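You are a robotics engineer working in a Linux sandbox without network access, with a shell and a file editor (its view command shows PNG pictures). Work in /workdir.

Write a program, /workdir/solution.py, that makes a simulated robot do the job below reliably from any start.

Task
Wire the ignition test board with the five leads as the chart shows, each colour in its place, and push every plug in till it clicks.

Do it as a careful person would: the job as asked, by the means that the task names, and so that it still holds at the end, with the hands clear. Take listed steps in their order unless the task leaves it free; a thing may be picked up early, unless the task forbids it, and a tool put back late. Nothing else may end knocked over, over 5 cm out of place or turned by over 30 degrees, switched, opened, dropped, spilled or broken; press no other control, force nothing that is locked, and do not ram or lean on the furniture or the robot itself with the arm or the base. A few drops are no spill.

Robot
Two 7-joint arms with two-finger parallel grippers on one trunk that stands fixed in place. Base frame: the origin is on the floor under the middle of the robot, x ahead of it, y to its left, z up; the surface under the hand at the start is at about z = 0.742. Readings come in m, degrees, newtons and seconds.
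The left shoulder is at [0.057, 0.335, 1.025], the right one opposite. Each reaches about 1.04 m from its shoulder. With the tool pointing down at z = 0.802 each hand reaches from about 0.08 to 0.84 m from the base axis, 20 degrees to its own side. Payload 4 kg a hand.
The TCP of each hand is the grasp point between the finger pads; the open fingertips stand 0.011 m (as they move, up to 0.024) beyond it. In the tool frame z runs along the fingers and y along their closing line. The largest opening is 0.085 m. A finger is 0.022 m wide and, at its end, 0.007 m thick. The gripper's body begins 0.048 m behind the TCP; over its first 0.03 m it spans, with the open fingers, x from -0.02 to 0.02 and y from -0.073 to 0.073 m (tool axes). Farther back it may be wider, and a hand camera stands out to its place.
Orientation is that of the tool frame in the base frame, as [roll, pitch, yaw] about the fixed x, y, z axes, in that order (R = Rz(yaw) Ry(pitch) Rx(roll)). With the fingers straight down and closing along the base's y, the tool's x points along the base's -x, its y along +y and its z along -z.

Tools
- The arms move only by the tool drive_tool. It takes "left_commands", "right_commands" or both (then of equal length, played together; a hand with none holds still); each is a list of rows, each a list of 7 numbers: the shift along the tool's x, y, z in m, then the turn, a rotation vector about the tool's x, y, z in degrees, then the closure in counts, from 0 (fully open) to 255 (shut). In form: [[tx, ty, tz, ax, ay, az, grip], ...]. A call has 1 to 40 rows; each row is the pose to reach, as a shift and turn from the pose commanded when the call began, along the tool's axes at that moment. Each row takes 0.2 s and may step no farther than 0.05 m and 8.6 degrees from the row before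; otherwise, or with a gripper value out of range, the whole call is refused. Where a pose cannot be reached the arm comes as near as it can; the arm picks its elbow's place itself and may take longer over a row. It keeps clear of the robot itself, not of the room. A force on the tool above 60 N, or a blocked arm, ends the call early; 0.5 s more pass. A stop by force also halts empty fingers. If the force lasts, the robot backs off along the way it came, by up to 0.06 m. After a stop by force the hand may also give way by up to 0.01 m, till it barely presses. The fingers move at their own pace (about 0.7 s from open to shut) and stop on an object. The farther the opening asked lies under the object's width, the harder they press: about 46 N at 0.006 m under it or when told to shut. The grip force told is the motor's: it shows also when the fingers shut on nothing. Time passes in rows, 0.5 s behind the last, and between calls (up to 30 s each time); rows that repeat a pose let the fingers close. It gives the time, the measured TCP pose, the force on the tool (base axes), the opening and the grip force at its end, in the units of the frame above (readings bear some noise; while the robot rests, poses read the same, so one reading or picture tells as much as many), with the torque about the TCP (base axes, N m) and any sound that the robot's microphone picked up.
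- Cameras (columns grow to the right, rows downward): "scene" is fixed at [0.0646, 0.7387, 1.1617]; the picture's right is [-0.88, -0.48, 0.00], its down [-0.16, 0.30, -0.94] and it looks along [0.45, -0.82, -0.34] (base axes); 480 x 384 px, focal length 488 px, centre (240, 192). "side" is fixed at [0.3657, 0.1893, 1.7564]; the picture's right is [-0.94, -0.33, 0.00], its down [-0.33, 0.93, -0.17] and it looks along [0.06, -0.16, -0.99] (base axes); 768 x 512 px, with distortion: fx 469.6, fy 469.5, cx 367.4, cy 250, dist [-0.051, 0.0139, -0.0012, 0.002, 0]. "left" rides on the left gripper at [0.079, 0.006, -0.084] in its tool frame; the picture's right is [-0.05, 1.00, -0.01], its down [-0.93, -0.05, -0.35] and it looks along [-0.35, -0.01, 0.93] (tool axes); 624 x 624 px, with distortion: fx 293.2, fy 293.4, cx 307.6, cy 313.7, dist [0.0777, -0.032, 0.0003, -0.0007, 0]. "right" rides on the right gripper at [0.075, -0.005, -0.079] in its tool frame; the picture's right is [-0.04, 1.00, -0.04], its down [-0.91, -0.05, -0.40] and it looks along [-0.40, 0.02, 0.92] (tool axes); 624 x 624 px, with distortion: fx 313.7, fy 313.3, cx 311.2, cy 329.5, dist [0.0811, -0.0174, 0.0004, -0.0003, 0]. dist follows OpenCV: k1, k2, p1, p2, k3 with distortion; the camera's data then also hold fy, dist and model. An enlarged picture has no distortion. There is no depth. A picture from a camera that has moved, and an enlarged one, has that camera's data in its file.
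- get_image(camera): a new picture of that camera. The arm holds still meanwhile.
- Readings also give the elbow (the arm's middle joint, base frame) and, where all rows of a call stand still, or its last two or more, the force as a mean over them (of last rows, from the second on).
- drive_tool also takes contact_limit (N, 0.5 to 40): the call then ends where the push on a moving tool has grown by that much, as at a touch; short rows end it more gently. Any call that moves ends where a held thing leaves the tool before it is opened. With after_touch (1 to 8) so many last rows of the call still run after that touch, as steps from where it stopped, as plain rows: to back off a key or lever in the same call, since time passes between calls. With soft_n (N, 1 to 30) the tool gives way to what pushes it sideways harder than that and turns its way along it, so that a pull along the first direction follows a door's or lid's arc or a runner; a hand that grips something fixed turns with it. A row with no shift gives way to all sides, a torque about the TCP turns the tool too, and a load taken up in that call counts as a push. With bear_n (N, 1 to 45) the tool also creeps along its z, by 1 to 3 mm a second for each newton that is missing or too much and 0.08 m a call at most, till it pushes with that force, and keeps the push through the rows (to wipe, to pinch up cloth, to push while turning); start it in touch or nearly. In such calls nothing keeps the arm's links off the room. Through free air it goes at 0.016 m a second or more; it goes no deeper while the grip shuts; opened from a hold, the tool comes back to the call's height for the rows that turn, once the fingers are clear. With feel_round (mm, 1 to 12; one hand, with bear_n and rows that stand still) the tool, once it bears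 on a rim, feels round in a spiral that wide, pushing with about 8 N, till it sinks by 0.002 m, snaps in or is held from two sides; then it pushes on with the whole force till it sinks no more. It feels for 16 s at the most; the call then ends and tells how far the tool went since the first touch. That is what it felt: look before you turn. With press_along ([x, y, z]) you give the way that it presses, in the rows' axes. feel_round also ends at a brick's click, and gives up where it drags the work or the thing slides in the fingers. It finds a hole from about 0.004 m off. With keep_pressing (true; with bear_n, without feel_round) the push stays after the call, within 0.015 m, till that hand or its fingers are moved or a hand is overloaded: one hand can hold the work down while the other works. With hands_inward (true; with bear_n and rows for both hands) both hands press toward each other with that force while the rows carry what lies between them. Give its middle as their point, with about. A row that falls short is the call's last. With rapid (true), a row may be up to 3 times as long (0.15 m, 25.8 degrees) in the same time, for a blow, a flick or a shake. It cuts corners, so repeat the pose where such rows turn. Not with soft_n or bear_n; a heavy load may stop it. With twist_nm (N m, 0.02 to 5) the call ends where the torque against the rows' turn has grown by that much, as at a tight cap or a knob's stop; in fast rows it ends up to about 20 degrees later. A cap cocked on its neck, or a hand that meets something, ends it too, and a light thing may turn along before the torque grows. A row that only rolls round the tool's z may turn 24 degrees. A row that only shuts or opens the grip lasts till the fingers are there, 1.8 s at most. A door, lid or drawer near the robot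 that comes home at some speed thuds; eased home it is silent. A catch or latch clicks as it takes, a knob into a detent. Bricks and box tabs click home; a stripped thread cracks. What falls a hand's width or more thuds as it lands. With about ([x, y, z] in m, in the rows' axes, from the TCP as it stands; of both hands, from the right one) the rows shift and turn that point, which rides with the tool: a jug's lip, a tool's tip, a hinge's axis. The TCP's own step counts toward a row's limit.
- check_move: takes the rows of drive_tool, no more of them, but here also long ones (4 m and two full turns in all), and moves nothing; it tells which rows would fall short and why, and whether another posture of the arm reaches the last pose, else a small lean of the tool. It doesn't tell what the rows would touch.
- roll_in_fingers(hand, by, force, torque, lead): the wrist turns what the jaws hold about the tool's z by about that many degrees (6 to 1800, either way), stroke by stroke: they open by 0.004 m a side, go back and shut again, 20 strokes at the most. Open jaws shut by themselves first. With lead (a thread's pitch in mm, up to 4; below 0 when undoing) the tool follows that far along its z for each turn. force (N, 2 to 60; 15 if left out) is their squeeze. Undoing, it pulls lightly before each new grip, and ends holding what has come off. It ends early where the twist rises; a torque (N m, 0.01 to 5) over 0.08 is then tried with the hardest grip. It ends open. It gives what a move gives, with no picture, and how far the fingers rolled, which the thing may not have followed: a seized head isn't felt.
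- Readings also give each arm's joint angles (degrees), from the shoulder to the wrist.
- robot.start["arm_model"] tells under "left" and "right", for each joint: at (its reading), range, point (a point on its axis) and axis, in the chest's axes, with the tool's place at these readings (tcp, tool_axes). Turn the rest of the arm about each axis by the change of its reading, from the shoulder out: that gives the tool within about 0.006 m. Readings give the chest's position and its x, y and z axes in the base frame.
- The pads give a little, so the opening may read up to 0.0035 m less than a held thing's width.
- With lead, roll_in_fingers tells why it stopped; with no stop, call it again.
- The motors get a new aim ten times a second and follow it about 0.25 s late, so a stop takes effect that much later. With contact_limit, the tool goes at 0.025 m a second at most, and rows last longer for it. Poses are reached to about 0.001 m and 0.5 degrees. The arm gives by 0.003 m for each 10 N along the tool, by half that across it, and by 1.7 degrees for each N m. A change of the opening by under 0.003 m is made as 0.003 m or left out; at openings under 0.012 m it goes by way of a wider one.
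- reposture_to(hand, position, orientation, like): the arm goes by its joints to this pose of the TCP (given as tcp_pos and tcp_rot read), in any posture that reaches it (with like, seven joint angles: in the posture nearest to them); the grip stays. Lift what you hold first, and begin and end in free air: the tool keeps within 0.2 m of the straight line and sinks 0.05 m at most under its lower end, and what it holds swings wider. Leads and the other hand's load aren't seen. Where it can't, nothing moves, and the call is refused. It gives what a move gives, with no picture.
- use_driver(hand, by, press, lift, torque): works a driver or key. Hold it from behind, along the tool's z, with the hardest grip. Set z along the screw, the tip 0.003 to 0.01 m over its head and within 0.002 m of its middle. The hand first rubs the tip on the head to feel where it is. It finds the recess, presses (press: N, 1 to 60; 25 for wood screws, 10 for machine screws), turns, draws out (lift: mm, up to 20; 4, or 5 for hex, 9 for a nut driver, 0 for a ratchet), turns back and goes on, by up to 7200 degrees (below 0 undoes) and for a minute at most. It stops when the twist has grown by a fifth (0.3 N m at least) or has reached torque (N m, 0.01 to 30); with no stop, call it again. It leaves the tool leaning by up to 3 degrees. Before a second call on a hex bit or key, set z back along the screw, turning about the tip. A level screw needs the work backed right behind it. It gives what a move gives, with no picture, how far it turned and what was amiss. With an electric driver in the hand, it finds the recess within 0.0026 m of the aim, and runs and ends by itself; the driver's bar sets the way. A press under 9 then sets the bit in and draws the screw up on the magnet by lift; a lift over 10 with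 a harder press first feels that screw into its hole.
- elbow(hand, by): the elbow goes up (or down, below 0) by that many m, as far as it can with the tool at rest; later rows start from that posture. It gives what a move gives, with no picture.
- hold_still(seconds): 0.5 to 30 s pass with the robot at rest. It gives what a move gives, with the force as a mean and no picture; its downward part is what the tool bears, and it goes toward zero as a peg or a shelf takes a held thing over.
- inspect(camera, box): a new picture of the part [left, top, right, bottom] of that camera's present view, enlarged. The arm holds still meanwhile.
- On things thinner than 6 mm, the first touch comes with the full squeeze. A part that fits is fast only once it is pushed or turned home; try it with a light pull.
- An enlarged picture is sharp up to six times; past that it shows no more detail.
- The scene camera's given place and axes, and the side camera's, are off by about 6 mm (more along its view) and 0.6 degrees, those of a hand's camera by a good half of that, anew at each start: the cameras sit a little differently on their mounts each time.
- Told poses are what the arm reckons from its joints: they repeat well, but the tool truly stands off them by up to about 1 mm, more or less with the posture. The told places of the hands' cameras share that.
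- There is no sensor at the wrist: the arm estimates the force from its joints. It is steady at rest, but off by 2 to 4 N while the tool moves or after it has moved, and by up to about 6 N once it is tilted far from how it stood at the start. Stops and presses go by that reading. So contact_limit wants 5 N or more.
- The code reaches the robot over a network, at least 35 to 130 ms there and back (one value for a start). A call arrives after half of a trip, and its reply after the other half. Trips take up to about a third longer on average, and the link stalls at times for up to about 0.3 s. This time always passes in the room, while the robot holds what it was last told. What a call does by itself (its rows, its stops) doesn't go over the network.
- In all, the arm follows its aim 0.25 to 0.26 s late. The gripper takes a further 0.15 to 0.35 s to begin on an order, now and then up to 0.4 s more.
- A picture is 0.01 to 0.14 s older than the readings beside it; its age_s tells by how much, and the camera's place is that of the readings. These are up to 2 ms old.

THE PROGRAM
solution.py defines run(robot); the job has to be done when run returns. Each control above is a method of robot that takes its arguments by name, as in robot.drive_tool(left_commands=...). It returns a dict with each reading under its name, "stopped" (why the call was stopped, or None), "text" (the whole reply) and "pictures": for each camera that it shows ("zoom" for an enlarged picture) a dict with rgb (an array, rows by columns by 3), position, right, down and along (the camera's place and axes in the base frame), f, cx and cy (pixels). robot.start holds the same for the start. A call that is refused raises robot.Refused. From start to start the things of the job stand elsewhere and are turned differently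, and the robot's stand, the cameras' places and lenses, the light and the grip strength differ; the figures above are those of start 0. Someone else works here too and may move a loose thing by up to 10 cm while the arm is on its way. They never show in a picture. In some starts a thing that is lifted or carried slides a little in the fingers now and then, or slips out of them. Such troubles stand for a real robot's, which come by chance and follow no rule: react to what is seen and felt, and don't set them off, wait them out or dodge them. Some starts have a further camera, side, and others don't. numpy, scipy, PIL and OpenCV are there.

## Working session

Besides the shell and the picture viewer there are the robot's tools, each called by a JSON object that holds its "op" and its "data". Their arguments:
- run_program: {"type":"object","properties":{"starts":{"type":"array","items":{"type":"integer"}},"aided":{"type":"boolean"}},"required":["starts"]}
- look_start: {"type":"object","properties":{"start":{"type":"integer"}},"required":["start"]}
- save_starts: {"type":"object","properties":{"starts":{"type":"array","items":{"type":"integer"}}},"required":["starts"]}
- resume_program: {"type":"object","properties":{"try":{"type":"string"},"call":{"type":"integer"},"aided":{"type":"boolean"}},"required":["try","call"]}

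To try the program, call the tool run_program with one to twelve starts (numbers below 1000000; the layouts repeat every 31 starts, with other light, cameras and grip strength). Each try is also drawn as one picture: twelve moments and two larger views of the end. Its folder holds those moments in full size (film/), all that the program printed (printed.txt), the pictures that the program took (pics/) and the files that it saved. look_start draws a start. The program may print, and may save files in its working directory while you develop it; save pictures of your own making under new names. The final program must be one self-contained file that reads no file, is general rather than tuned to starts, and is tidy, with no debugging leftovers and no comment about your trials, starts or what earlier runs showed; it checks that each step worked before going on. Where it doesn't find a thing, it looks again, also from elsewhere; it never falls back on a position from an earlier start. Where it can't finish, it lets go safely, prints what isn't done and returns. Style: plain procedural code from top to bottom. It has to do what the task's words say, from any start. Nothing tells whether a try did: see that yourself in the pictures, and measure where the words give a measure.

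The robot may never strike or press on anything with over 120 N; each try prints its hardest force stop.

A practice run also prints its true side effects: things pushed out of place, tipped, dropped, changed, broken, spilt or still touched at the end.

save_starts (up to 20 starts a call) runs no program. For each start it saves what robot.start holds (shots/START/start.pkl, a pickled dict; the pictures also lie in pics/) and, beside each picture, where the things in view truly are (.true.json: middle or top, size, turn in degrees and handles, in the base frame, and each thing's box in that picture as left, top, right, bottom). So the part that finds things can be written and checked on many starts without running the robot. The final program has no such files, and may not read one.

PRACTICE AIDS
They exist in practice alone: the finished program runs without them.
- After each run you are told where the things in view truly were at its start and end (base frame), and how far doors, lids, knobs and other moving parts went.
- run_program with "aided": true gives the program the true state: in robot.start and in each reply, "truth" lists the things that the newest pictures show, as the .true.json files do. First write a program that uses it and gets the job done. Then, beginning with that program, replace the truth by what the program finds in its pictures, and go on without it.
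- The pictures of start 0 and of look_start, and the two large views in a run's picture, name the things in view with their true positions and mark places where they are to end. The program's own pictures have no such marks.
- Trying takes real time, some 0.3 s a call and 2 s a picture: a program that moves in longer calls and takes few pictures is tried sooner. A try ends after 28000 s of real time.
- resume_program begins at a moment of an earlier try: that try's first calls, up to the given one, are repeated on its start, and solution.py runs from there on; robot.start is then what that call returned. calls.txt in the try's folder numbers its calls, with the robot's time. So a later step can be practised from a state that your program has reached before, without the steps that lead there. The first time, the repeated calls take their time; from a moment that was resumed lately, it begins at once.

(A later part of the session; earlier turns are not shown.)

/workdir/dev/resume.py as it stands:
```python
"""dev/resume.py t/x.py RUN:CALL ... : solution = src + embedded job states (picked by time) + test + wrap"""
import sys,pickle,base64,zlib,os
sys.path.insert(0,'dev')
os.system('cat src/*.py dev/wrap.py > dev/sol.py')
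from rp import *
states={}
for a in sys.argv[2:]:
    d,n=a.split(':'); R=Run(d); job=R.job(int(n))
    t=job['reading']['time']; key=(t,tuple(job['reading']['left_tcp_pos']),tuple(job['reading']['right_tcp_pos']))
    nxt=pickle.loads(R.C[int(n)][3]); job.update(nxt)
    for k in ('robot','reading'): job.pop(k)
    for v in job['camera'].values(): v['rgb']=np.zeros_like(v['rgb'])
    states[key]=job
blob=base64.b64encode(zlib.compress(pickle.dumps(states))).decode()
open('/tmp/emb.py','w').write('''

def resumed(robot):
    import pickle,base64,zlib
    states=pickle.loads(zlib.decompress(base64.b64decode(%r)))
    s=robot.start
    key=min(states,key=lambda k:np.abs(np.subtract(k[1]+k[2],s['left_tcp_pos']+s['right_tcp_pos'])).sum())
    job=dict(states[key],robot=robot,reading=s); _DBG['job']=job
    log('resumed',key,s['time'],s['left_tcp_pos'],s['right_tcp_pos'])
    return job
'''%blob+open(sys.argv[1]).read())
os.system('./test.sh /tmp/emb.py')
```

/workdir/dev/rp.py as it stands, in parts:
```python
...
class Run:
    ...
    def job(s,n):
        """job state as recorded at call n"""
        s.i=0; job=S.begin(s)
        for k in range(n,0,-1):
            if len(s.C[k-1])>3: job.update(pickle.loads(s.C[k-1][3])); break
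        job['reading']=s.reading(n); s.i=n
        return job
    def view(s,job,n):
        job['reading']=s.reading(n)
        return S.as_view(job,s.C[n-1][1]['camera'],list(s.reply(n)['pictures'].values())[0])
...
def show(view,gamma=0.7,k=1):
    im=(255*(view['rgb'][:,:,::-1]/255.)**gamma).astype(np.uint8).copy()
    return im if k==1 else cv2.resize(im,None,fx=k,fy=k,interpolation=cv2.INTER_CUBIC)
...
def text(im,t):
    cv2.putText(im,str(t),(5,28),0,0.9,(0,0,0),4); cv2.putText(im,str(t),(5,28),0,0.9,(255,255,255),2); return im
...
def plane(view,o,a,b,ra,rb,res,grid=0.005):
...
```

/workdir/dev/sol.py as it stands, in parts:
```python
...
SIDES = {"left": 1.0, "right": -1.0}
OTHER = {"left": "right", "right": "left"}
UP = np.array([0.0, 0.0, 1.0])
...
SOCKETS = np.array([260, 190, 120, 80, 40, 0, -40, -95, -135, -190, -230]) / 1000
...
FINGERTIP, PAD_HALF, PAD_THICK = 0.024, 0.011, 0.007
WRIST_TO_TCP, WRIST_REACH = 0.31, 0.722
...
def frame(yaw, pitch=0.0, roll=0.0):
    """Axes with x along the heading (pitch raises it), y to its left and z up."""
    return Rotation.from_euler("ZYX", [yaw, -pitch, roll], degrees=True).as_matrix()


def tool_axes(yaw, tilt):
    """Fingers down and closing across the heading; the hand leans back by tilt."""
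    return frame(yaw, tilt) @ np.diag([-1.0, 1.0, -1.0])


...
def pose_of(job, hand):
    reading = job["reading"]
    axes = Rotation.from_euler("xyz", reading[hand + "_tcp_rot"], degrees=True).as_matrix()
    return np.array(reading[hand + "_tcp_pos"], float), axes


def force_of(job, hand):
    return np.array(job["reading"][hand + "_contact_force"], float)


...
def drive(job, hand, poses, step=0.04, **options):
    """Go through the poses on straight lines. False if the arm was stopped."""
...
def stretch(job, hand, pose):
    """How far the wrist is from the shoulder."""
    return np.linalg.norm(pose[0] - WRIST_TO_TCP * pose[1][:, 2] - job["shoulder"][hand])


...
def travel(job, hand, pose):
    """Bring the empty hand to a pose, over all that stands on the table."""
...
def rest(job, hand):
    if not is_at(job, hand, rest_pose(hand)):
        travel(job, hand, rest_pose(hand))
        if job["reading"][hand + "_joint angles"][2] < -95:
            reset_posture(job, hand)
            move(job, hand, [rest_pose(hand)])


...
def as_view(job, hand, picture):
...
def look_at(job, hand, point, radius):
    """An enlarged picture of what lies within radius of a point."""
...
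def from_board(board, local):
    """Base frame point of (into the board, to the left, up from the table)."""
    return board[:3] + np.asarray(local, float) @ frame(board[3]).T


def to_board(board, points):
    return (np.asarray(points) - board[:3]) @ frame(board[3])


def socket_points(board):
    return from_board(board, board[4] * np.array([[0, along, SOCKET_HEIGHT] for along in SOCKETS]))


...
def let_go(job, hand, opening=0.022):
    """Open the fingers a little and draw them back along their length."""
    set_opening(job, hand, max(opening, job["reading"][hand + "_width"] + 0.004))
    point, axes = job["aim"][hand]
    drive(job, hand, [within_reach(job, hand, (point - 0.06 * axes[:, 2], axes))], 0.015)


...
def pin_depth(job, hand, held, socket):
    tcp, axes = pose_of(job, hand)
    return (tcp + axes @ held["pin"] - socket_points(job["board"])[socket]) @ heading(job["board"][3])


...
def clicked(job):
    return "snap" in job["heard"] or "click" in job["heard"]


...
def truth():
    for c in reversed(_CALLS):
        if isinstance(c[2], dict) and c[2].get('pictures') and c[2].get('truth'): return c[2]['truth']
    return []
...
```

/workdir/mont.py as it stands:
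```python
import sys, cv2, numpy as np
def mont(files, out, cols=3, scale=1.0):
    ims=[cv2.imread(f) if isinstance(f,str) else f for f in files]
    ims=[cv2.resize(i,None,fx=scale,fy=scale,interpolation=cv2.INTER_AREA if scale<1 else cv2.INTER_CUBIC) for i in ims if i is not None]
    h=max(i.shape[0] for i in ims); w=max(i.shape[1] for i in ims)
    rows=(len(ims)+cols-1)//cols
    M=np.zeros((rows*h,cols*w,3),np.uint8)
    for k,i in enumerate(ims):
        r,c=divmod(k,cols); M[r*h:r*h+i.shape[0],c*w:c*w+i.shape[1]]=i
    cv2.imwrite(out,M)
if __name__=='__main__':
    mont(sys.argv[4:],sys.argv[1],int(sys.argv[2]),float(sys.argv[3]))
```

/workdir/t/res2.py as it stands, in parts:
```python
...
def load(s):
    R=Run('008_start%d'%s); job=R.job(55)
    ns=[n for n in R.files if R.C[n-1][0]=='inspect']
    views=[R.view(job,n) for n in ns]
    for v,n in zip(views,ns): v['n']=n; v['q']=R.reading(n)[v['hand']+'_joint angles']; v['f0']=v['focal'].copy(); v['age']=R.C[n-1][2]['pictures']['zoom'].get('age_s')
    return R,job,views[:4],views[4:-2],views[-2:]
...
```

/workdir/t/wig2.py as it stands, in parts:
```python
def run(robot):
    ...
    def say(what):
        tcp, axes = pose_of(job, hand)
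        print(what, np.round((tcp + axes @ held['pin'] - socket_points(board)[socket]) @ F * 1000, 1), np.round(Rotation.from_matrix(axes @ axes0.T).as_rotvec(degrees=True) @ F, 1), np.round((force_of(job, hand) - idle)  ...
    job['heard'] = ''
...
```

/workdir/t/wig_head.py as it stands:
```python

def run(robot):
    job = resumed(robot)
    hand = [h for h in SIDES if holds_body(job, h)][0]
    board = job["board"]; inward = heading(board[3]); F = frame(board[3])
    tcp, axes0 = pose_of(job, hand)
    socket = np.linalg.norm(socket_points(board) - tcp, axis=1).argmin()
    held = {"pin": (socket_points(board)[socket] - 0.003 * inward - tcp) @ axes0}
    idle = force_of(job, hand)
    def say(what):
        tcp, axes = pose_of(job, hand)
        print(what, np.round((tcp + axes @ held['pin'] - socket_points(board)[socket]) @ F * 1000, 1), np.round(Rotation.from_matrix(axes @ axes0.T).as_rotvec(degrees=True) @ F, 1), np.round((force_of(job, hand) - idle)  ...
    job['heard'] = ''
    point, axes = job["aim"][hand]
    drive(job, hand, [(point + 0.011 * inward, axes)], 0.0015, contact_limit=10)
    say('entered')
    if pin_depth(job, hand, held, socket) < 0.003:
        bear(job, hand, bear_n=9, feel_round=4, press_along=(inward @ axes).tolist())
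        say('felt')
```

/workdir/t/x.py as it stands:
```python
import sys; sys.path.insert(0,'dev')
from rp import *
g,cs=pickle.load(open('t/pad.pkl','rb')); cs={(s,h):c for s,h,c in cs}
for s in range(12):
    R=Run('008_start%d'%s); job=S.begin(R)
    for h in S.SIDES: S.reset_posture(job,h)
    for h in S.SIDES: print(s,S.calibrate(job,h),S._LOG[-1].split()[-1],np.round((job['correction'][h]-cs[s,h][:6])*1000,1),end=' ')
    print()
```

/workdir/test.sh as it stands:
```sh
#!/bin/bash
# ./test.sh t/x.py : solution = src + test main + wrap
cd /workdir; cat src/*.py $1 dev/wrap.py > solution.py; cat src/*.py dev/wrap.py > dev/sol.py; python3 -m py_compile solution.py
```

{"op": "resume_program", "data": {"try": "009_start9", "call": 429, "aided": true}}

```text
start 9: the program ran to its end; ended at 667 s after 40 calls; force stops 0; side effects: none; picture: runs/013_start9/film.png
truly, at the start (base frame, m): red lead middle [0.353, -0.156, 0.738]; red plug middle [0.458, -0.133, 0.741], turned -68.0 degrees; red plug middle [0.459, -0.113, 0.741], turned -68.0 degrees; orange lead middle [0.302, -0.359, 0.737]; orange plug middle [0.424, -0.325, 0.741], turned -84.0 degrees; orange plug middle [0.403, -0.414, 0.741], turned -102.0 degrees; green lead middle [0.417, 0.053, 0.739]; green plug middle [0.518, 0.082, 0.741], turned -97.0 degrees; green plug middle [0.537, 0.028, 0.741], turned -81.0 degrees; blue lead middle [0.377, -0.221, 0.737]; blue plug middle [0.492, -0.21, 0.741], turned -97.0 degrees; blue plug middle [0.485, -0.261, 0.741], turned -97.0 degrees; yellow lead middle [0.407, 0.014, 0.737]; yellow plug middle [0.502, -0.05, 0.741], turned -127.0 degrees; yellow plug middle [0.491, -0.059, 0.741], turned -122.0 degrees; dowel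 sleeve middle [0.442, 0.297, 0.753], turned -85.0 degrees
truly, at the end (base frame, m): red lead middle [0.331, -0.035, 0.753]; red plug middle [0.337, -0.148, 0.741], turned 96.0 degrees; red plug middle [0.398, -0.126, 0.741], turned -38.0 degrees; orange lead middle [0.459, -0.297, 0.745]; orange plug middle [0.562, -0.337, 0.763], turned -94.0 degrees; orange plug middle [0.565, -0.286, 0.763], turned -93.0 degrees; green lead middle [0.474, -0.332, 0.752]; green plug middle [0.556, -0.424, 0.763], turned -94.0 degrees; green plug middle [0.567, -0.249, 0.763], turned -93.0 degrees; blue lead middle [0.452, -0.147, 0.746]; blue plug middle [0.534, -0.201, 0.741], turned -140.0 degrees; blue plug middle [0.567, -0.175, 0.763], turned -94.0 degrees; yellow lead middle [0.407, 0.014, 0.737]; yellow plug middle [0.502, -0.05, 0.741], turned -127.0 degrees; yellow plug middle [0.491, -0.059, 0.741], turned -122.0 degrees; ignition test board middle [0.635, -0.23, 0.809], turned -94.0 degrees
entered [ 4.  -0.3 -0.8] [ 0.   0.5 -0. ] [-8.9 -1.   1.1] 
3 0 0 0 0 [ 5.  -0.3 -1. ] [-0.1  0.7 -0. ] [-12.3  -1.    2.3] 
6 0 0 0 0 [ 5.7 -0.2 -1.3] [-0.2  0.9 -0. ] [-15.6  -1.8   4.1] 
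6 0 1 0 0 [ 5.7 -0.2 -1.3] [-0.2  1.1 -0. ] [-16.   -1.8   2.1] 
6 0 2 0 0 [ 5.7 -0.2 -1.3] [-0.2  1.1  0.1] [-15.9  -1.7   2. ] 
6 0 3 0 0 [ 5.7 -0.2 -1.2] [-0.2  1.2  0.1] [-15.2  -1.4   0.1] 
6 0 0 0 0 [ 5.9 -0.2 -1.2] [-0.2  1.  -0. ] [-15.9  -1.2   3. ] 
6 0 -1 0 0 [ 8.2 -0.3 -0.9] [-0.1  0.6 -0. ] [-13.   -0.7   2.5] 
6 0 -2 0 0 [ 8.2 -0.3 -0.9] [-0.1  0.5 -0. ] [-14.1  -0.8   4.5] 
6 0 -3 0 0 [ 8.2 -0.2 -0.9] [-0.1  0.3 -0. ] [-13.2  -1.6   6.9] 
6 0 0 0 0 [ 8.2 -0.3 -0.9] [-0.1  0.6 -0. ] [-10.8  -0.8   1.9] 
6 1 0 0 0 [ 8.3 -0.3 -0.9] [-0.2  0.7 -0.1] [-11.7  -1.8   2.2] 
6 2 0 0 0 [ 8.2 -0.3 -0.9] [-0.3  0.7 -0.2] [-12.6  -3.2   2.7] 
6 3 0 0 0 [ 8.2 -0.3 -0.9] [-0.4  0.7 -0.4] [-12.7  -4.7   3.2] 
6 0 0 0 0 [ 8.3 -0.2 -0.9] [-0.1  0.7 -0. ] [-11.4  -1.1   2.7] 
6 -1 0 0 0 [ 8.3 -0.3 -0.9] [0.  0.7 0.1] [-12.2  -0.1   2.3] 
6 -2 0 0 0 [ 8.3 -0.3 -0.9] [0.1 0.7 0.2] [-11.3   1.1   1.8] 
6 -3 0 0 0 [ 8.3 -0.3 -0.9] [0.2 0.6 0.3] [-10.5   2.2   1.2] 
6 0 0 0 0 [ 8.3 -0.3 -0.9] [-0.1  0.7 -0. ] [-11.3   0.6   0.9] 
6 0 0 0 1.5 [ 8.4 -0.4 -1.1] [0.1 0.7 1.6] [-11.7  -0.5   2.5] 
6 0 0 0 3 [ 8.4 -0.1 -1.2] [0.3 0.8 3.1] [-11.   -0.6   2. ] 
6 0 0 0 0 [ 8.4 -0.3 -1.2] [0.  0.7 0.1] [-11.9  -0.7   2.5] 
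6 0 0 0 -1.5 [ 8.4 -0.3 -1.4] [ 0.1  0.8 -1.3] [-12.9   0.4   3.1] 
6 0 0 0 -3 [ 8.5 -0.5 -1.2] [-0.2  0.5 -2.7] [-12.4  -2.3   1.6] 
6 0 0 0 0 [ 8.5 -0.3 -1.2] [ 0.   0.6 -0.2] [-10.6   0.2   3.5] 
0 0 0 0 0 [ 8.5 -0.3 -1.1] [ 0.2 -0.  -0.3] [-1.2  0.9 -2.4] 
open [ 8.5 -0.5 -0.1] [ 0.1 -0.  -0.2] [-1.2  0.8  1.3] 
shut [ 8.4 -0.4 -0.2] [ 0.2 -0.  -0.2] [-1.3  0.8  1.2] 
2 0 0 0 0 [ 8.4 -0.5 -0.2] [ 0.1  0.3 -0.2] [-5.9  0.2  3.1] 
4 0 0 0 0 [ 8.4 -0.5 -0.2] [ 0.1  0.3 -0.2] [-7.3  0.5  3.3] 
6 0 0 0 0 [ 8.4 -0.4 -0.2] [ 0.   0.5 -0.2] [-11.1  -0.1   4.9] 
8 0 0 0 0 [ 8.4 -0.4 -0.3] [-0.1  0.8 -0.1] [-14.9  -0.8   6.2] 
10 0 0 0 0 [ 8.6 -0.4 -0.3] [-0.1  1.  -0. ] [-18.2  -0.8   7.1] 
12 0 0 0 0 [ 9.1 -0.2 -0.2] [-0.1  1.2 -0. ] [-21.6  -2.5   7.9] 
14 0 0 0 0 [ 9.3 -0.2 -0.2] [-0.2  1.4 -0.1] [-23.5  -3.6   8. ]
```

```bash
cd /workdir && ls runs/013_start9/pics && python3 - <<'E'
import cv2,glob,numpy as np
f=sorted(glob.glob('runs/013_start9/pics/*zoom*.png'))
ims=[cv2.resize((255*(cv2.imread(x)/255.)**0.7).astype(np.uint8),(520,520)) for x in f[-3:]]
cv2.imwrite('v/a.png',np.hstack(ims))
E
```

```text
475_zoom.json
475_zoom.png
501_zoom.json
501_zoom.png
503_zoom.json
503_zoom.png
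```

View /workdir/v/a.png

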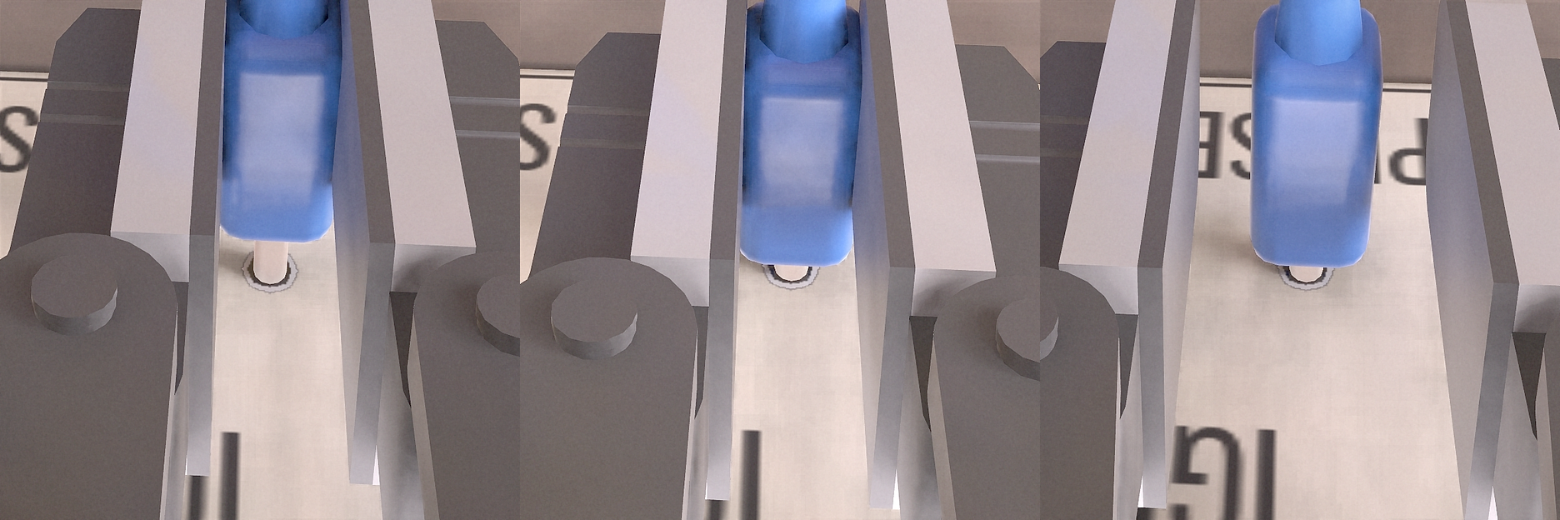

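```bash
cd /workdir && python3 - <<'E'
s=open('t/wig_head.py').read()
open('t/wig3.py','w').write(s+'''    point, axes = job["aim"][hand]
    def tr():
        look_at(job, hand, socket_points(board)[socket], 0.03)
        tcp, ax = pose_of(job, hand)
        T = truth()
        p = min([t for t in T if 'plug' in t['name']], key=lambda t: np.linalg.norm(t['centre'] - tcp))
        print('   plug in hand', np.round((p['centre'] - tcp) @ ax * 1000, 1), 'plug', np.round((p['centre'] - socket_points(board)[socket]) @ F * 1000, 1), p['tilt'], [(np.round(to_board(board, t['centre']) * 1000, 1), t['yaw'], t['tilt']) for t in T if 'board' in t['name']])
    def go(x=0, y=0, z=0):
        drive(job, hand, [(point + F @ [x, y, z] / 1000, axes)], 0.0015)
        say('%g %g %g' % (x, y, z))
    tr()
    for x in (12, 18, 22, 26, 30): 
        go(x)
        if x in (18, 22, 30): tr()
        if clicked(job): break
    for x in (20, 12, 8, 4, 0, -4, -8, -12):
        go(x)
        if x in (12, 0, -12): tr()
    let_go(job, hand)
''')
E
python3 dev/resume.py t/wig3.py 009_start7:144 009_start8:200 009_start9:429
```

```text
(no output)
```

{"op": "resume_program", "data": {"try": "009_start8", "call": 200, "aided": true}}

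```text
start 8: the program ran to its end; ended at 303 s after 24 calls; force stops 0; side effects: none; picture: runs/014_start8/film.png
truly, at the start (base frame, m): red lead middle [0.337, -0.037, 0.752]; red plug middle [0.456, -0.072, 0.755], turned -131.0 degrees; red plug middle [0.405, -0.066, 0.755], turned -47.0 degrees; orange lead middle [0.353, -0.276, 0.752]; orange plug middle [0.456, -0.319, 0.755], turned -126.0 degrees; orange plug middle [0.452, -0.336, 0.755], turned -110.0 degrees; green lead middle [0.422, 0.215, 0.752]; green plug middle [0.528, 0.215, 0.755], turned -135.0 degrees; green plug middle [0.519, 0.13, 0.755], turned -125.0 degrees; blue lead middle [0.338, -0.139, 0.752]; blue plug middle [0.428, -0.118, 0.755], turned -98.0 degrees; blue plug middle [0.467, -0.153, 0.755], turned -101.0 degrees; yellow lead middle [0.385, 0.102, 0.752]; yellow plug middle [0.475, 0.061, 0.755], turned -154.0 degrees; yellow plug middle [0.465, 0.001, 0.755], turned -127.0 degrees; ignition test board middle [0.617, -0.048, 0.826], turned -97.0 degrees
truly, at the end (base frame, m): red lead middle [0.422, -0.243, 0.764]; red plug middle [0.525, -0.196, 0.778], turned -94.0 degrees; red plug middle [0.517, -0.287, 0.778], turned -95.0 degrees; orange lead middle [0.352, -0.278, 0.752]; orange plug middle [0.456, -0.32, 0.755], turned -120.0 degrees; orange plug middle [0.452, -0.336, 0.755], turned -110.0 degrees; green lead middle [0.422, 0.215, 0.752]; green plug middle [0.528, 0.215, 0.755], turned -135.0 degrees; green plug middle [0.519, 0.13, 0.755], turned -125.0 degrees; blue lead middle [0.342, -0.141, 0.752]; blue plug middle [0.439, -0.119, 0.755], turned -95.0 degrees; blue plug middle [0.467, -0.153, 0.755], turned -101.0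 degrees; yellow lead middle [0.422, 0.071, 0.757]; yellow plug middle [0.545, 0.051, 0.778], turned -97.0 degrees; yellow plug middle [0.488, -0.023, 0.755], turned -127.0 degrees; ignition test board middle [0.607, -0.047, 0.826], turned -95.0 degrees
entered [ 0.1 -0.1  0.1] [0.1 0.3 0. ] [-0.5 -0.4  0.9] 
felt [ 4.8 -0.2  1.2] [2.8 1.8 0.1] [-0.3  0.6  0.1] 
   plug in hand [-4.5  0.3 21.2] plug [-19.    0.2   0.6] 89 [(array([58.2, 24.5, 76.7]), -97.0, 0)]
12 0 0 [ 7.3 -0.1  0.9] [3.1 2.7 0.2] [-18.4   4.4   7.3] 
18 0 0 [ 8.3 -0.1  1.2] [3.3 3.2 0.2] [-27.5   6.    9.3] 
   plug in hand [-5.1 -0.3 21.8] plug [-14.9  -0.3   0.6] 87 [(array([58.2, 24.5, 76.7]), -97.0, 0)]
22 0 0 [ 9.9 -0.1  0.9] [3.4 3.2 0. ] [-34.    6.5  10.4] 
   plug in hand [-4.5 -0.3 21.4] plug [-13.9  -0.2   0.6] 87 [(array([58.2, 24.5, 76.7]), -97.0, 0)]
26 0 0 [12.2  0.1  0.9] [ 3.5  3.4 -0.2] [-36.1   7.1  12.1] 
30 0 0 [17.6  0.4  0.2] [3.5 3.6 0. ] [-33.6   7.2   9.9] snap
   plug in hand [-4.8  0.2 20.9] plug [-5.9  0.8  0.6] 88 [(array([62.3, 24. , 76.7]), -98.0, 0)]
20 0 0 [17.7  0.4  0.3] [3.1 2.7 0.2] [-15.3   3.2   4.3] 
12 0 0 [17.7  0.5  0.6] [2.8 1.8 0.2] [ 1.   0.4 -0.4] 
   plug in hand [-4.6  0.2 21.6] plug [-5.9  0.8 -0.4] 90 [(array([62.3, 24. , 76.7]), -98.0, 0)]
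8 0 0 [17.7  0.5  0.6] [2.7 1.5 0.3] [ 8.9 -0.4 -4.1] 
4 0 0 [17.7  0.6  0.7] [2.6 1.1 0.4] [15.5 -1.6 -6.3] 
0 0 0 [14.2 -0.   0.7] [2.5 1.  0.3] [17.2 -2.8 -7.4] 
   plug in hand [-4.1  0.2 21.2] plug [-9.9  0.3 -0.4] 91 [(array([59.2, 24.6, 76.7]), -98.0, 0)]
-4 0 0 [ 9.4 -1.   0.8] [2.4 1.  0.3] [18.2 -3.7 -8. ] 
-8 0 0 [ 5.8 -1.3  0.8] [2.4 1.  0.3] [18.5 -3.5 -7.6] 
-12 0 0 [-2.3 -2.3  0.5] [2.4 1.4 0.3] [ 9.6 -3.  -5.1] 
   plug in hand [-4.7  0.5 21.4] plug [-25.8  -1.7  -0.4] 90 [(array([48.1, 24.2, 76.7]), -95.0, 0)]
```

```bash
cd /workdir && python3 - <<'E'
import sys; sys.path.insert(0,'dev')
from rp import *
R=Run('009_start8'); 
ns=[n for n in R.files if n<45]
print([(n,R.C[n-1][1]) for n in ns])
job=R.job(55)
ims=[cv2.resize(text(show(R.view(job,n)),n),(520,520)) for n in ns[-6:]]
cv2.imwrite('v/a.png',np.vstack([np.hstack(ims[:3]),np.hstack(ims[3:])]))
E
ls shots/8/pics
```

```text
[(1, {'camera': 'left'}), (2, {'camera': 'right'}), (5, {'camera': 'left', 'box': [85, 322, 281, 518]}), (6, {'camera': 'left', 'box': [375, 338, 583, 546]}), (7, {'camera': 'right', 'box': [20, 317, 226, 523]}), (8, {'camera': 'right', 'box': [323, 335, 521, 533]}), (13, {'camera': 'left', 'box': [0, 190, 240, 430]}), (14, {'camera': 'left', 'box': [192, 190, 432, 430]}), (15, {'camera': 'left', 'box': [384, 190, 624, 430]}), (18, {'camera': 'left', 'box': [220, 247, 462, 489]}), (20, {'camera': 'left', 'box': [201, 214, 485, 498]}), (22, {'camera': 'left', 'box': [176, 253, 502, 579]}), (27, {'camera': 'right', 'box': [156, 242, 400, 486]}), (29, {'camera': 'right', 'box': [136, 210, 420, 494]}), (31, {'camera': 'right', 'box': [109, 250, 439, 580]}), (34, {'camera': 'right', 'box': [93, 129, 471, 507]}), (39, {'camera': 'left'}), (40, {'camera': 'right'})]
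000_left.json
000_left.png
000_left.true.json
000_right.json
000_right.png
000_right.true.json
000_scene.json
000_scene.png
000_scene.true.json
000_side.json
000_side.png
000_side.true.json
```

View /workdir/v/a.png

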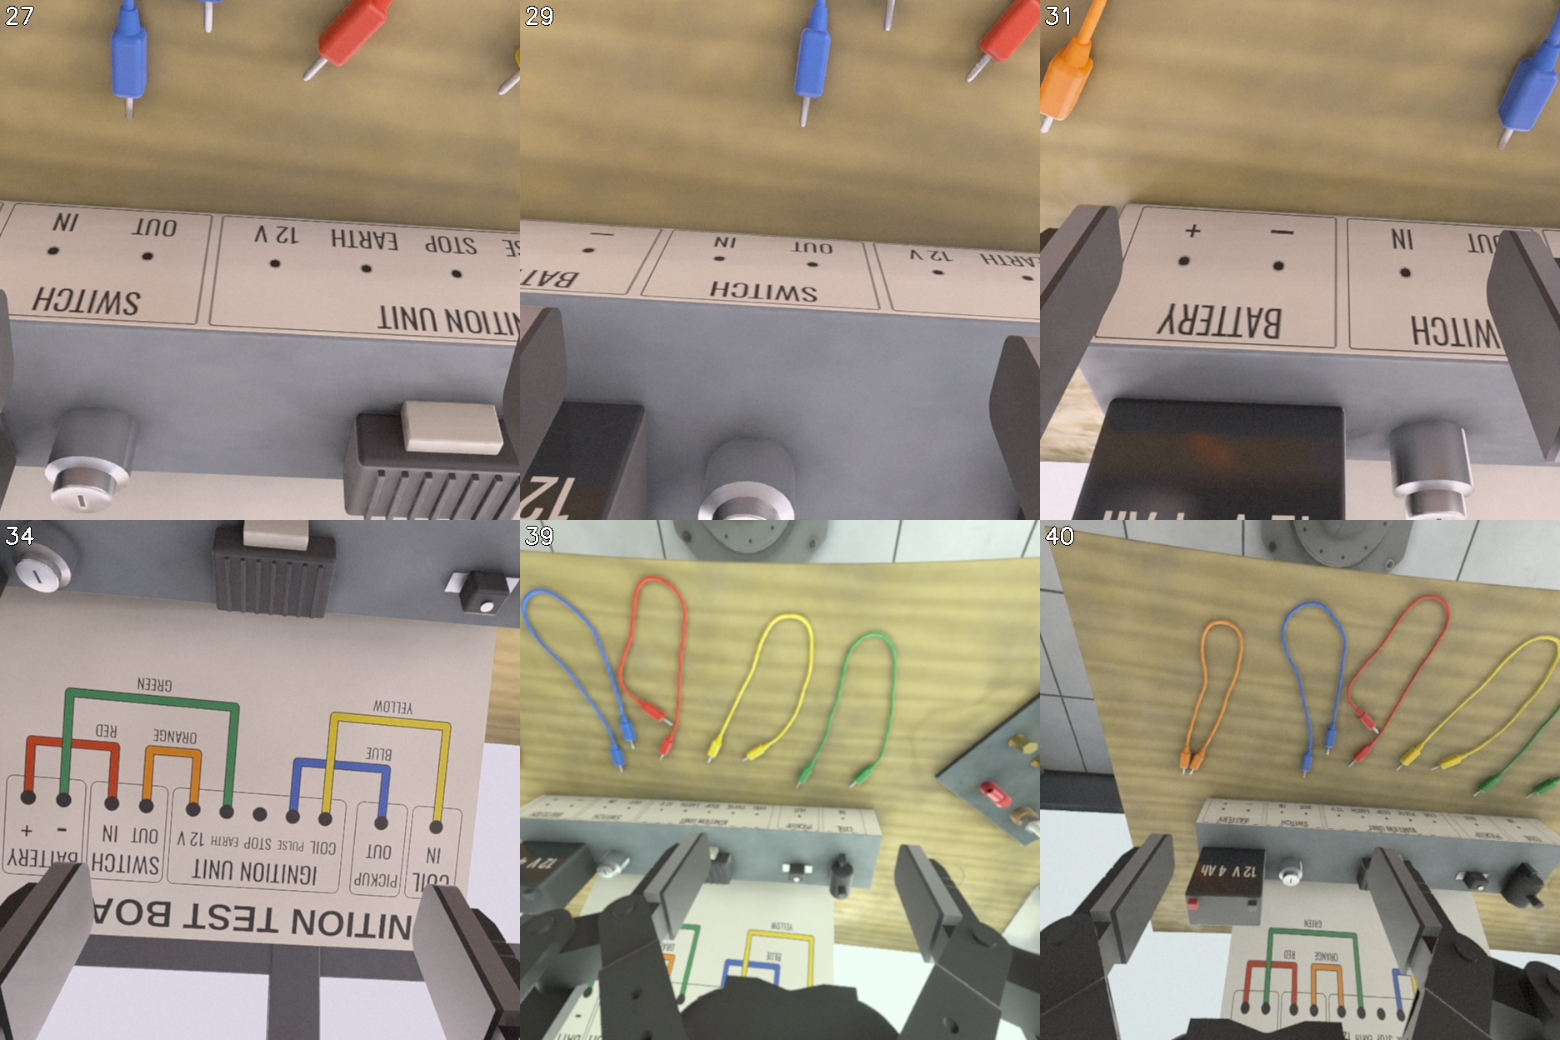

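```bash
cd /workdir && python3 - <<'E'
import sys,json; sys.path.insert(0,'dev')
from rp import *
R=Run('009_start8'); job=R.job(55); b=job['board']; F=S.frame(b[3]); print(b)
ims=[]
for n in (39,40,34):
    ims.append(plane(R.view(job,n),S.from_board(b,[0,0,0.066*b[4]]),F[:,1]*b[4],F[:,0]*b[4],(-0.3,0.36),(-0.02,0.16),0.00045,0.02))
st=pickle.load(open('shots/8/start.pkl','rb')); p=st['pictures']['side']
job['correction']['left']=np.zeros(6); v=S.as_view(job,'left',p)
ims.append(plane(v,S.from_board(b,[0,0,0.066*b[4]]),F[:,1]*b[4],F[:,0]*b[4],(-0.3,0.36),(-0.02,0.16),0.00045,0.02))
cv2.imwrite('v/a.png',np.vstack(ims))
print([t for t in R.truth(40) if 'plug' not in t['name'] and 'lead' not in t['name']])
E
```

```text
[ 0.5563 -0.0647  0.7492 -7.2521  0.97  ]
[{'name': 'ignition test board', 'centre': [0.617, -0.048, 0.826], 'size': [0.562, 0.116, 0.154], 'yaw': -97.0, 'tilt': 0, 'foot_top_z': [0.749, 0.903]}]
```

View /workdir/v/a.png

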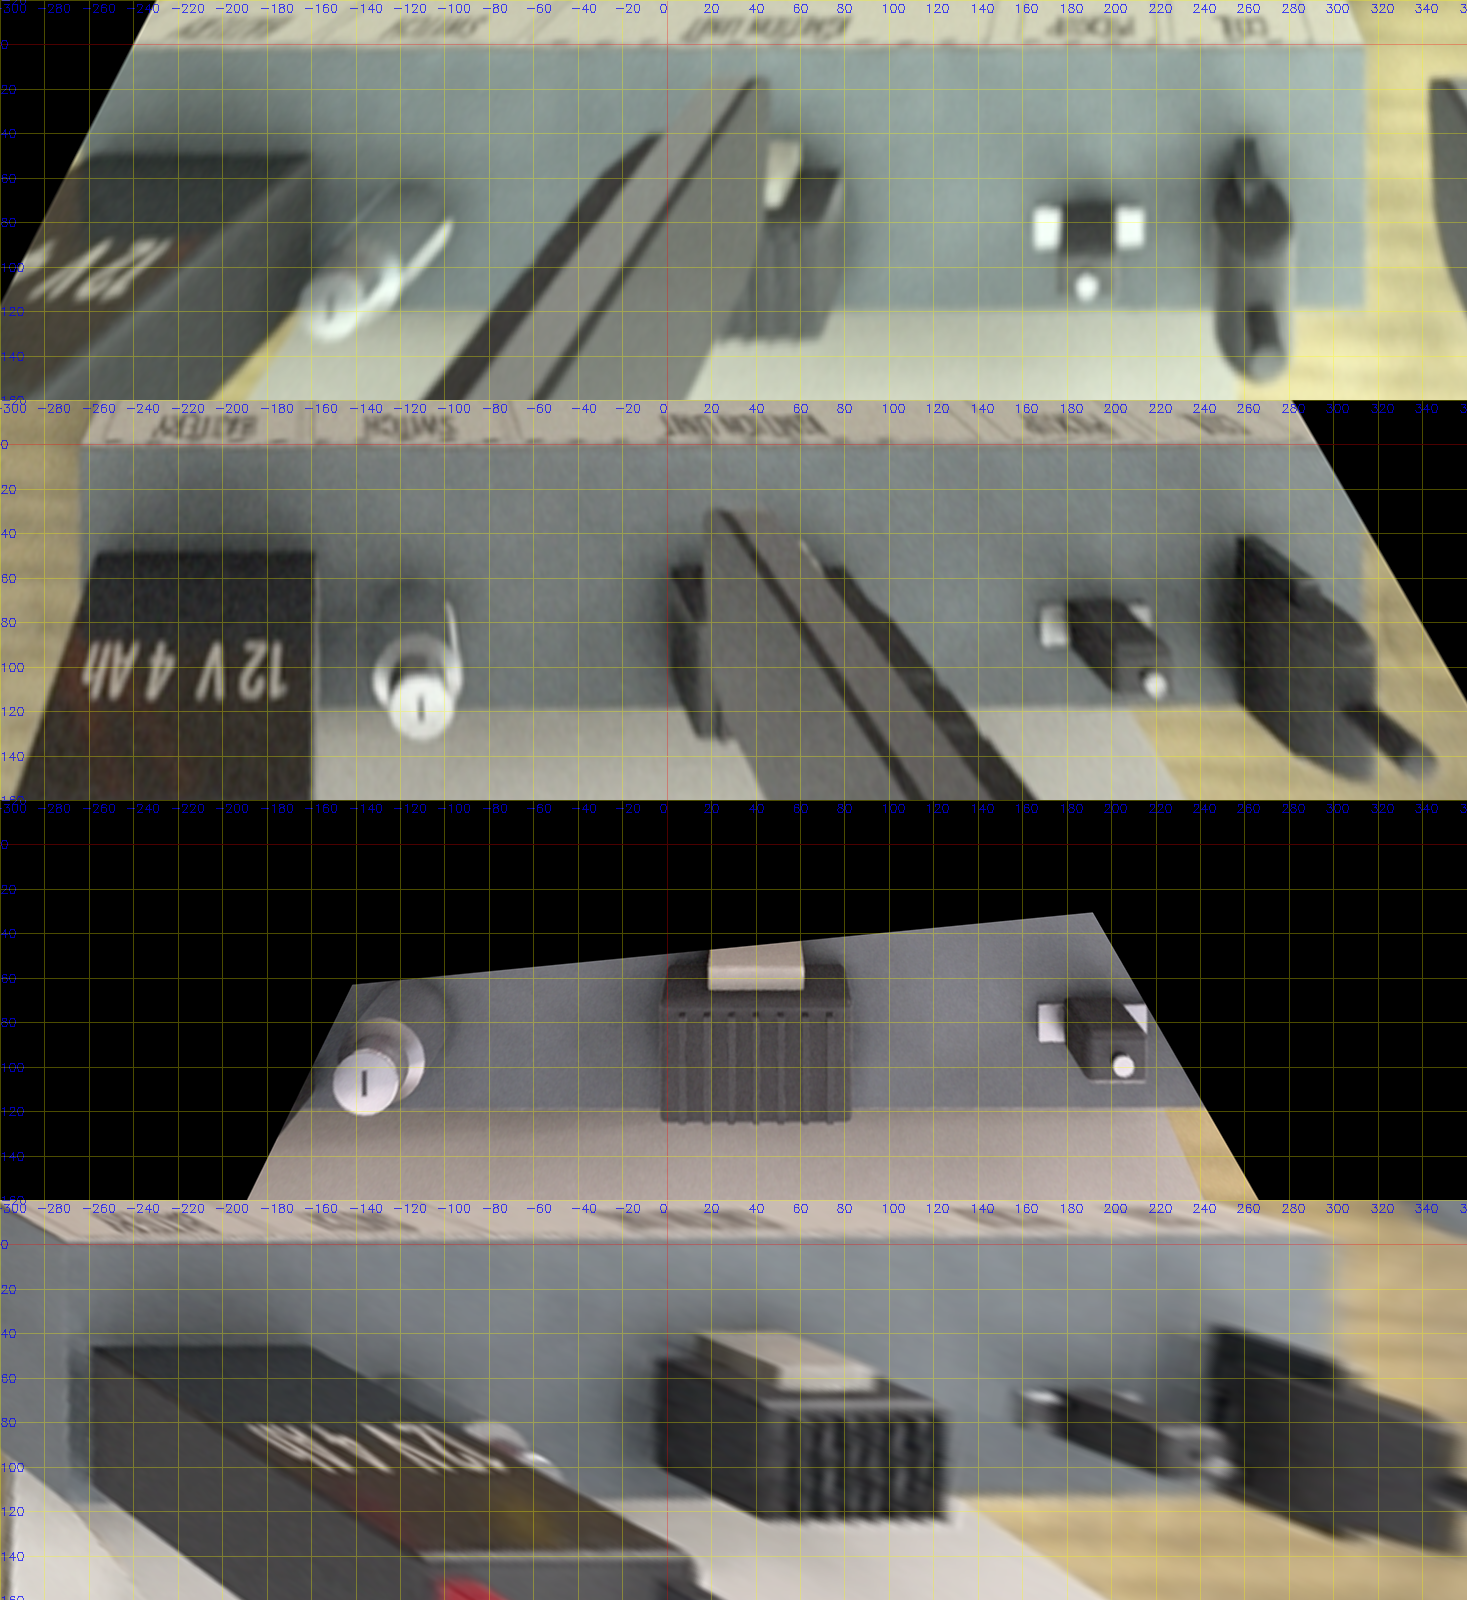

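```bash
cd /workdir && python3 - <<'E'
s=open('t/wig_head.py').read()
open('t/wig4.py','w').write(s+'''    helper = OTHER[hand]
    def tr():
        look_at(job, hand, socket_points(board)[socket], 0.03)
        print('   ', [(np.round(to_board(board, t['centre']) * 1000, 1), t['yaw'], t['tilt']) for t in truth() if 'board' in t['name']])
    def ramp(xs):
        point, axes = pose_of(job, hand)[0], job["aim"][hand][1]
        point = job["aim"][hand][0] - ((job["aim"][hand][0] - point) @ inward) * inward
        d0 = pin_depth(job, hand, held, socket); was = clicked(job)
        for x in xs:
            drive(job, hand, [(point + x * inward / 1000, axes)], 0.0015)
            say('%g  helper %s %s' % (x, np.round(force_of(job, helper) @ F, 1), np.round(to_board(board, pose_of(job, helper)[0]) * 1000, 1)))
            if abs(pin_depth(job, hand, held, socket) - d0) > (0.0015 if was else 0.012) or clicked(job) != was: break
        point = job["aim"][hand][0] - ((job["aim"][hand][0] - pose_of(job, hand)[0]) @ inward) * inward
        drive(job, hand, [(point, axes)], 0.004)
        tr()
    def hold(into, left, force, pull):
        spot = from_board(board, [into, left * board[4], 0.066 * board[4]])
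        job["grip"][helper] = 255
        for tilt in (12, 22, 32, 42):
            axes = tool_axes(board[3] - 30 * SIDES[helper], tilt)
            point = spot - FINGERTIP * axes[:, 2]
            if stretch(job, helper, (point + 0.04 * UP, axes)) < WRIST_REACH - 0.01: break
        print('HOLD', into, left, force, pull, tilt, travel(job, helper, (point + 0.02 * UP, axes)))
        drive(job, helper, [(point - 0.005 * UP, axes)], 0.002, contact_limit=6)
        point = job['aim'][helper][0]
        drive(job, helper, [(point - force * 0.0003 * UP, axes), (point - force * 0.0003 * UP - pull * inward / 1000, axes)], 0.003)
    ramp(range(9, 30, 3)); ramp(range(9, 30, 3)); ramp(range(-6, -30, -3)); ramp(range(6, 30, 3))
    hold(0.07, -0.05, 35, 0); ramp(range(9, 28, 3))
    drive(job, helper, [(job['aim'][helper][0] - 0.008 * inward, job['aim'][helper][1])], 0.003); print('pull'); ramp(range(9, 28, 3))
    hold(0.03, -0.05, 35, 0); ramp(range(9, 28, 3))
    rest(job, helper)
    ramp(range(6, 30, 3))
    let_go(job, hand)
''')
E
python3 dev/resume.py t/wig4.py 009_start7:144 009_start8:200 009_start9:429
```

```text
(no output)
```

{"op": "resume_program", "data": {"try": "009_start7", "call": 144, "aided": true}}

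```text
start 7: the program ran to its end; ended at 288 s after 59 calls; force stops 0; side effects: none; picture: runs/015_start7/film.png
truly, at the start (base frame, m): red lead middle [0.402, 0.039, 0.734]; red plug middle [0.512, 0.069, 0.737], turned -109.0 degrees; red plug middle [0.503, -0.037, 0.737], turned -133.0 degrees; orange lead middle [0.427, -0.271, 0.734]; orange plug middle [0.506, -0.182, 0.737], turned -66.0 degrees; orange plug middle [0.553, -0.265, 0.737], turned -71.0 degrees; green lead middle [0.384, 0.237, 0.734]; green plug middle [0.496, 0.208, 0.737], turned -127.0 degrees; green plug middle [0.456, 0.138, 0.737], turned -147.0 degrees; blue lead middle [0.373, -0.152, 0.734]; blue plug middle [0.458, -0.088, 0.737], turned -87.0 degrees; blue plug middle [0.487, -0.119, 0.737], turned -79.0 degrees; yellow lead middle [0.319, 0.078, 0.734]; yellow plug middle [0.438, 0.117, 0.737], turned -114.0 degrees; yellow plug middle [0.408, -0.027, 0.737], turned -119.0 degrees; dowel sleeve middle [0.418, 0.423, 0.749], turned -48.0 degrees
truly, at the end (base frame, m): red lead middle [0.515, -0.171, 0.747]; red plug middle [0.622, -0.208, 0.761], turned -85.0 degrees; red plug middle [0.612, -0.116, 0.761], turned -83.0 degrees; orange lead middle [0.428, -0.272, 0.734]; orange plug middle [0.507, -0.183, 0.737], turned -64.0 degrees; orange plug middle [0.553, -0.265, 0.737], turned -71.0 degrees; green lead middle [0.384, 0.237, 0.734]; green plug middle [0.496, 0.208, 0.737], turned -127.0 degrees; green plug middle [0.456, 0.138, 0.737], turned -147.0 degrees; blue lead middle [0.373, -0.152, 0.734]; blue plug middle [0.458, -0.087, 0.737], turned -86.0 degrees; blue plug middle [0.487, -0.119, 0.737], turned -80.0 degrees; yellow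 lead middle [0.319, 0.078, 0.734]; yellow plug middle [0.438, 0.117, 0.737], turned -114.0 degrees; yellow plug middle [0.408, -0.027, 0.737], turned -119.0 degrees; ignition test board middle [0.664, 0.047, 0.809], turned -84.0 degrees
[14.8 -0.3 -0.2] [-0.4  1.2  0.5] [-28.9   1.9  12.1] 
    [(array([57.2, 26. , 77.8]), -85.0, 0)]
-6  helper [-0.4  0.3 -0.3] [-133.7  415.8  288.9] [15.  -0.2 -0.1] [-0.  -0.7  0. ] [14.3  3.8 -5.8] 
-9  helper [-0.4  0.2 -0.5] [-133.6  415.8  288.9] [13.   0.2  0.1] [-0.  -0.8  0. ] [16.6  2.4 -3.4] 
    [(array([57.2, 26. , 77.8]), -85.0, 0)]
6  helper [-0.4  0.2 -0.5] [-134.3  415.7  289.1] [13.2  0.1  0.1] [-0.3  0.5  0.2] [-6.2  0.3  7.1] 
9  helper [-0.3  0.2 -0.4] [-134.5  415.7  289.2] [13.2  0.2  0.1] [-0.3  0.8  0.3] [-12.1   0.7   8.8] 
12  helper [-0.4  0.1 -0.4] [-134.7  415.7  289.3] [13.2  0.1  0.1] [-0.4  1.1  0.2] [-19.6  -0.6  11. ] 
15  helper [-0.3  0.1 -0.6] [-134.8  415.7  289.4] [13.2  0.1  0. ] [-0.5  1.2  0.3] [-24.3  -1.1  12.6] 
18  helper [-0.3  0.1 -0.4] [-134.9  415.7  289.5] [14.6 -0.3 -0.2] [-0.6  1.4  0.5] [-28.6  -3.   13.5] 
    [(array([57.1, 25. , 77.8]), -85.0, 0)]
HOLD 0.07 -0.05 35 0 12 True
9  helper [-4.3  2.8 13.3] [ 67.3 -44.4  89.9] [14.5 -0.4 -0.1] [-0.4  0.9  0.2] [-13.1  -0.8   3.8] 
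12  helper [-3.8  2.5 13.1] [ 67.3 -44.4  89.9] [14.5 -0.3 -0.2] [-0.4  1.1  0.3] [-19.8  -1.    7.4] 
15  helper [-2.2  1.7 12.1] [ 68.1 -44.8  89.9] [16.9 -0.6 -0.1] [-0.5  1.1  0.5] [-22.8  -1.    8.8] 
    [(array([58.1, 24.9, 77.8]), -85.0, 0)]
pull
9  helper [ 9.1 -1.1 10.2] [ 66.6 -44.3  90. ] [16.9 -0.7 -0.1] [-0.4  0.9  0.2] [-16.    0.1   4.6] 
12  helper [ 8.7 -0.8 10. ] [ 66.2 -44.3  90. ] [16.9 -0.6 -0.1] [-0.5  1.1  0.4] [-23.6  -1.1   8.7] 
15  helper [ 9.  -1.   9.8] [ 66.2 -44.3  90. ] [16.9 -0.7 -0.1] [-0.6  1.3  0.5] [-29.4  -1.   10.4] 
18  helper [ 7.2 -0.1 10.2] [ 65.2 -43.8  89.9] [20.8 -0.9 -0.4] [-0.5  1.4  0.5] [-27.9   0.    7.6] 
    [(array([59.2, 25.8, 77.8]), -84.0, 0)]
HOLD 0.03 -0.05 35 0 12 True
9  helper [-4.2  3.4 14. ] [ 25.3 -46.3  89.8] [20.9 -1.  -0.3] [-0.4  0.9  0.2] [-16.2  -1.4   3.7] 
12  helper [-3.8  3.3 13.7] [ 25.3 -46.3  89.8] [21.  -0.9 -0.2] [-0.4  1.1  0.4] [-22.2  -1.2   5.6] 
15  helper [-2.7  2.7 13. ] [ 26.8 -46.8  89.9] [23.1 -1.4 -0.4] [-0.5  1.2  0.5] [-22.6  -1.1   5.2] 
    [(array([60.2, 25.8, 77.8]), -84.0, 0)]
6  helper [ 0.7 -0.4 -2. ] [-134.2  413.7  291.8] [23.1 -1.4 -0.3] [-0.3  0.7  0.2] [-11.   -0.6   2.5] 
9  helper [ 0.8 -0.5 -2.1] [-134.4  413.8  292. ] [23.1 -1.4 -0.3] [-0.4  0.9  0.3] [-15.5  -1.1   4. ] 
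12  helper [ 0.7 -0.4 -2.2] [-134.5  413.8  292. ] [25.6 -1.6 -0.5] [-0.4  1.   0.4] [-18.4  -0.1   4.6] 
    [(array([61.2, 25.7, 77.8]), -84.0, 0)]
```

```bash
cd /workdir && python3 - <<'E'
s=open('t/wig4.py').read()
i=s.index("        drive(job, helper, [(point - force * 0.0003")
s=s[:i].replace("'%g  helper %s %s' % (x, np.round(force_of(job, helper) @ F, 1), np.round(to_board(board, pose_of(job, helper)[0]) * 1000, 1))","'%g h %s %.1f' % (x, np.round(force_of(job, helper) @ F).astype(int), to_board(board, pose_of(job, helper)[0])[0] * 1000)")
s=s.replace("print(what, np.round((tcp + axes @ held['pin'] - socket_points(board)[socket]) @ F * 1000, 1), np.round(Rotation.from_matrix(axes @ axes0.T).as_rotvec(degrees=True) @ F, 1), np.round((force_of(job, hand) - idle) @ F, 1), job['reading'].get('heard', ''))","print(what, '%.1f' % (1000 * pin_depth(job, hand, held, socket)), np.round((force_of(job, hand) - idle) @ F).astype(int), job['reading'].get('heard', ''), (job['reading']['stopped'] or '')[:70])")
s=s.replace("        tr()\n","        print()\n")
open('t/wig5.py','w').write(s+'''        for part in (0.5, 1):
            drive(job, helper, [(point - part * (force * UP + pull * inward) / 1000, axes)], 0.003)
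            say('press %s' % np.round(force_of(job, helper) @ F))
    hold(0.028, SOCKETS[socket] + 0.15 * SIDES[helper], 32, 13)
    ramp(range(12, 33, 3)); ramp(range(15, 28, 3))
    drive(job, helper, [(job['aim'][helper][0] + 0.013 * inward, job['aim'][helper][1])], 0.003); print('no pull'); ramp(range(12, 28, 3)); ramp(range(12, 28, 3))
    rest(job, helper)
    ramp(range(9, 30, 3))
    let_go(job, hand)
''')
E
python3 dev/resume.py t/wig5.py 009_start7:144 009_start8:200 009_start9:429
```

```text
(no output)
```

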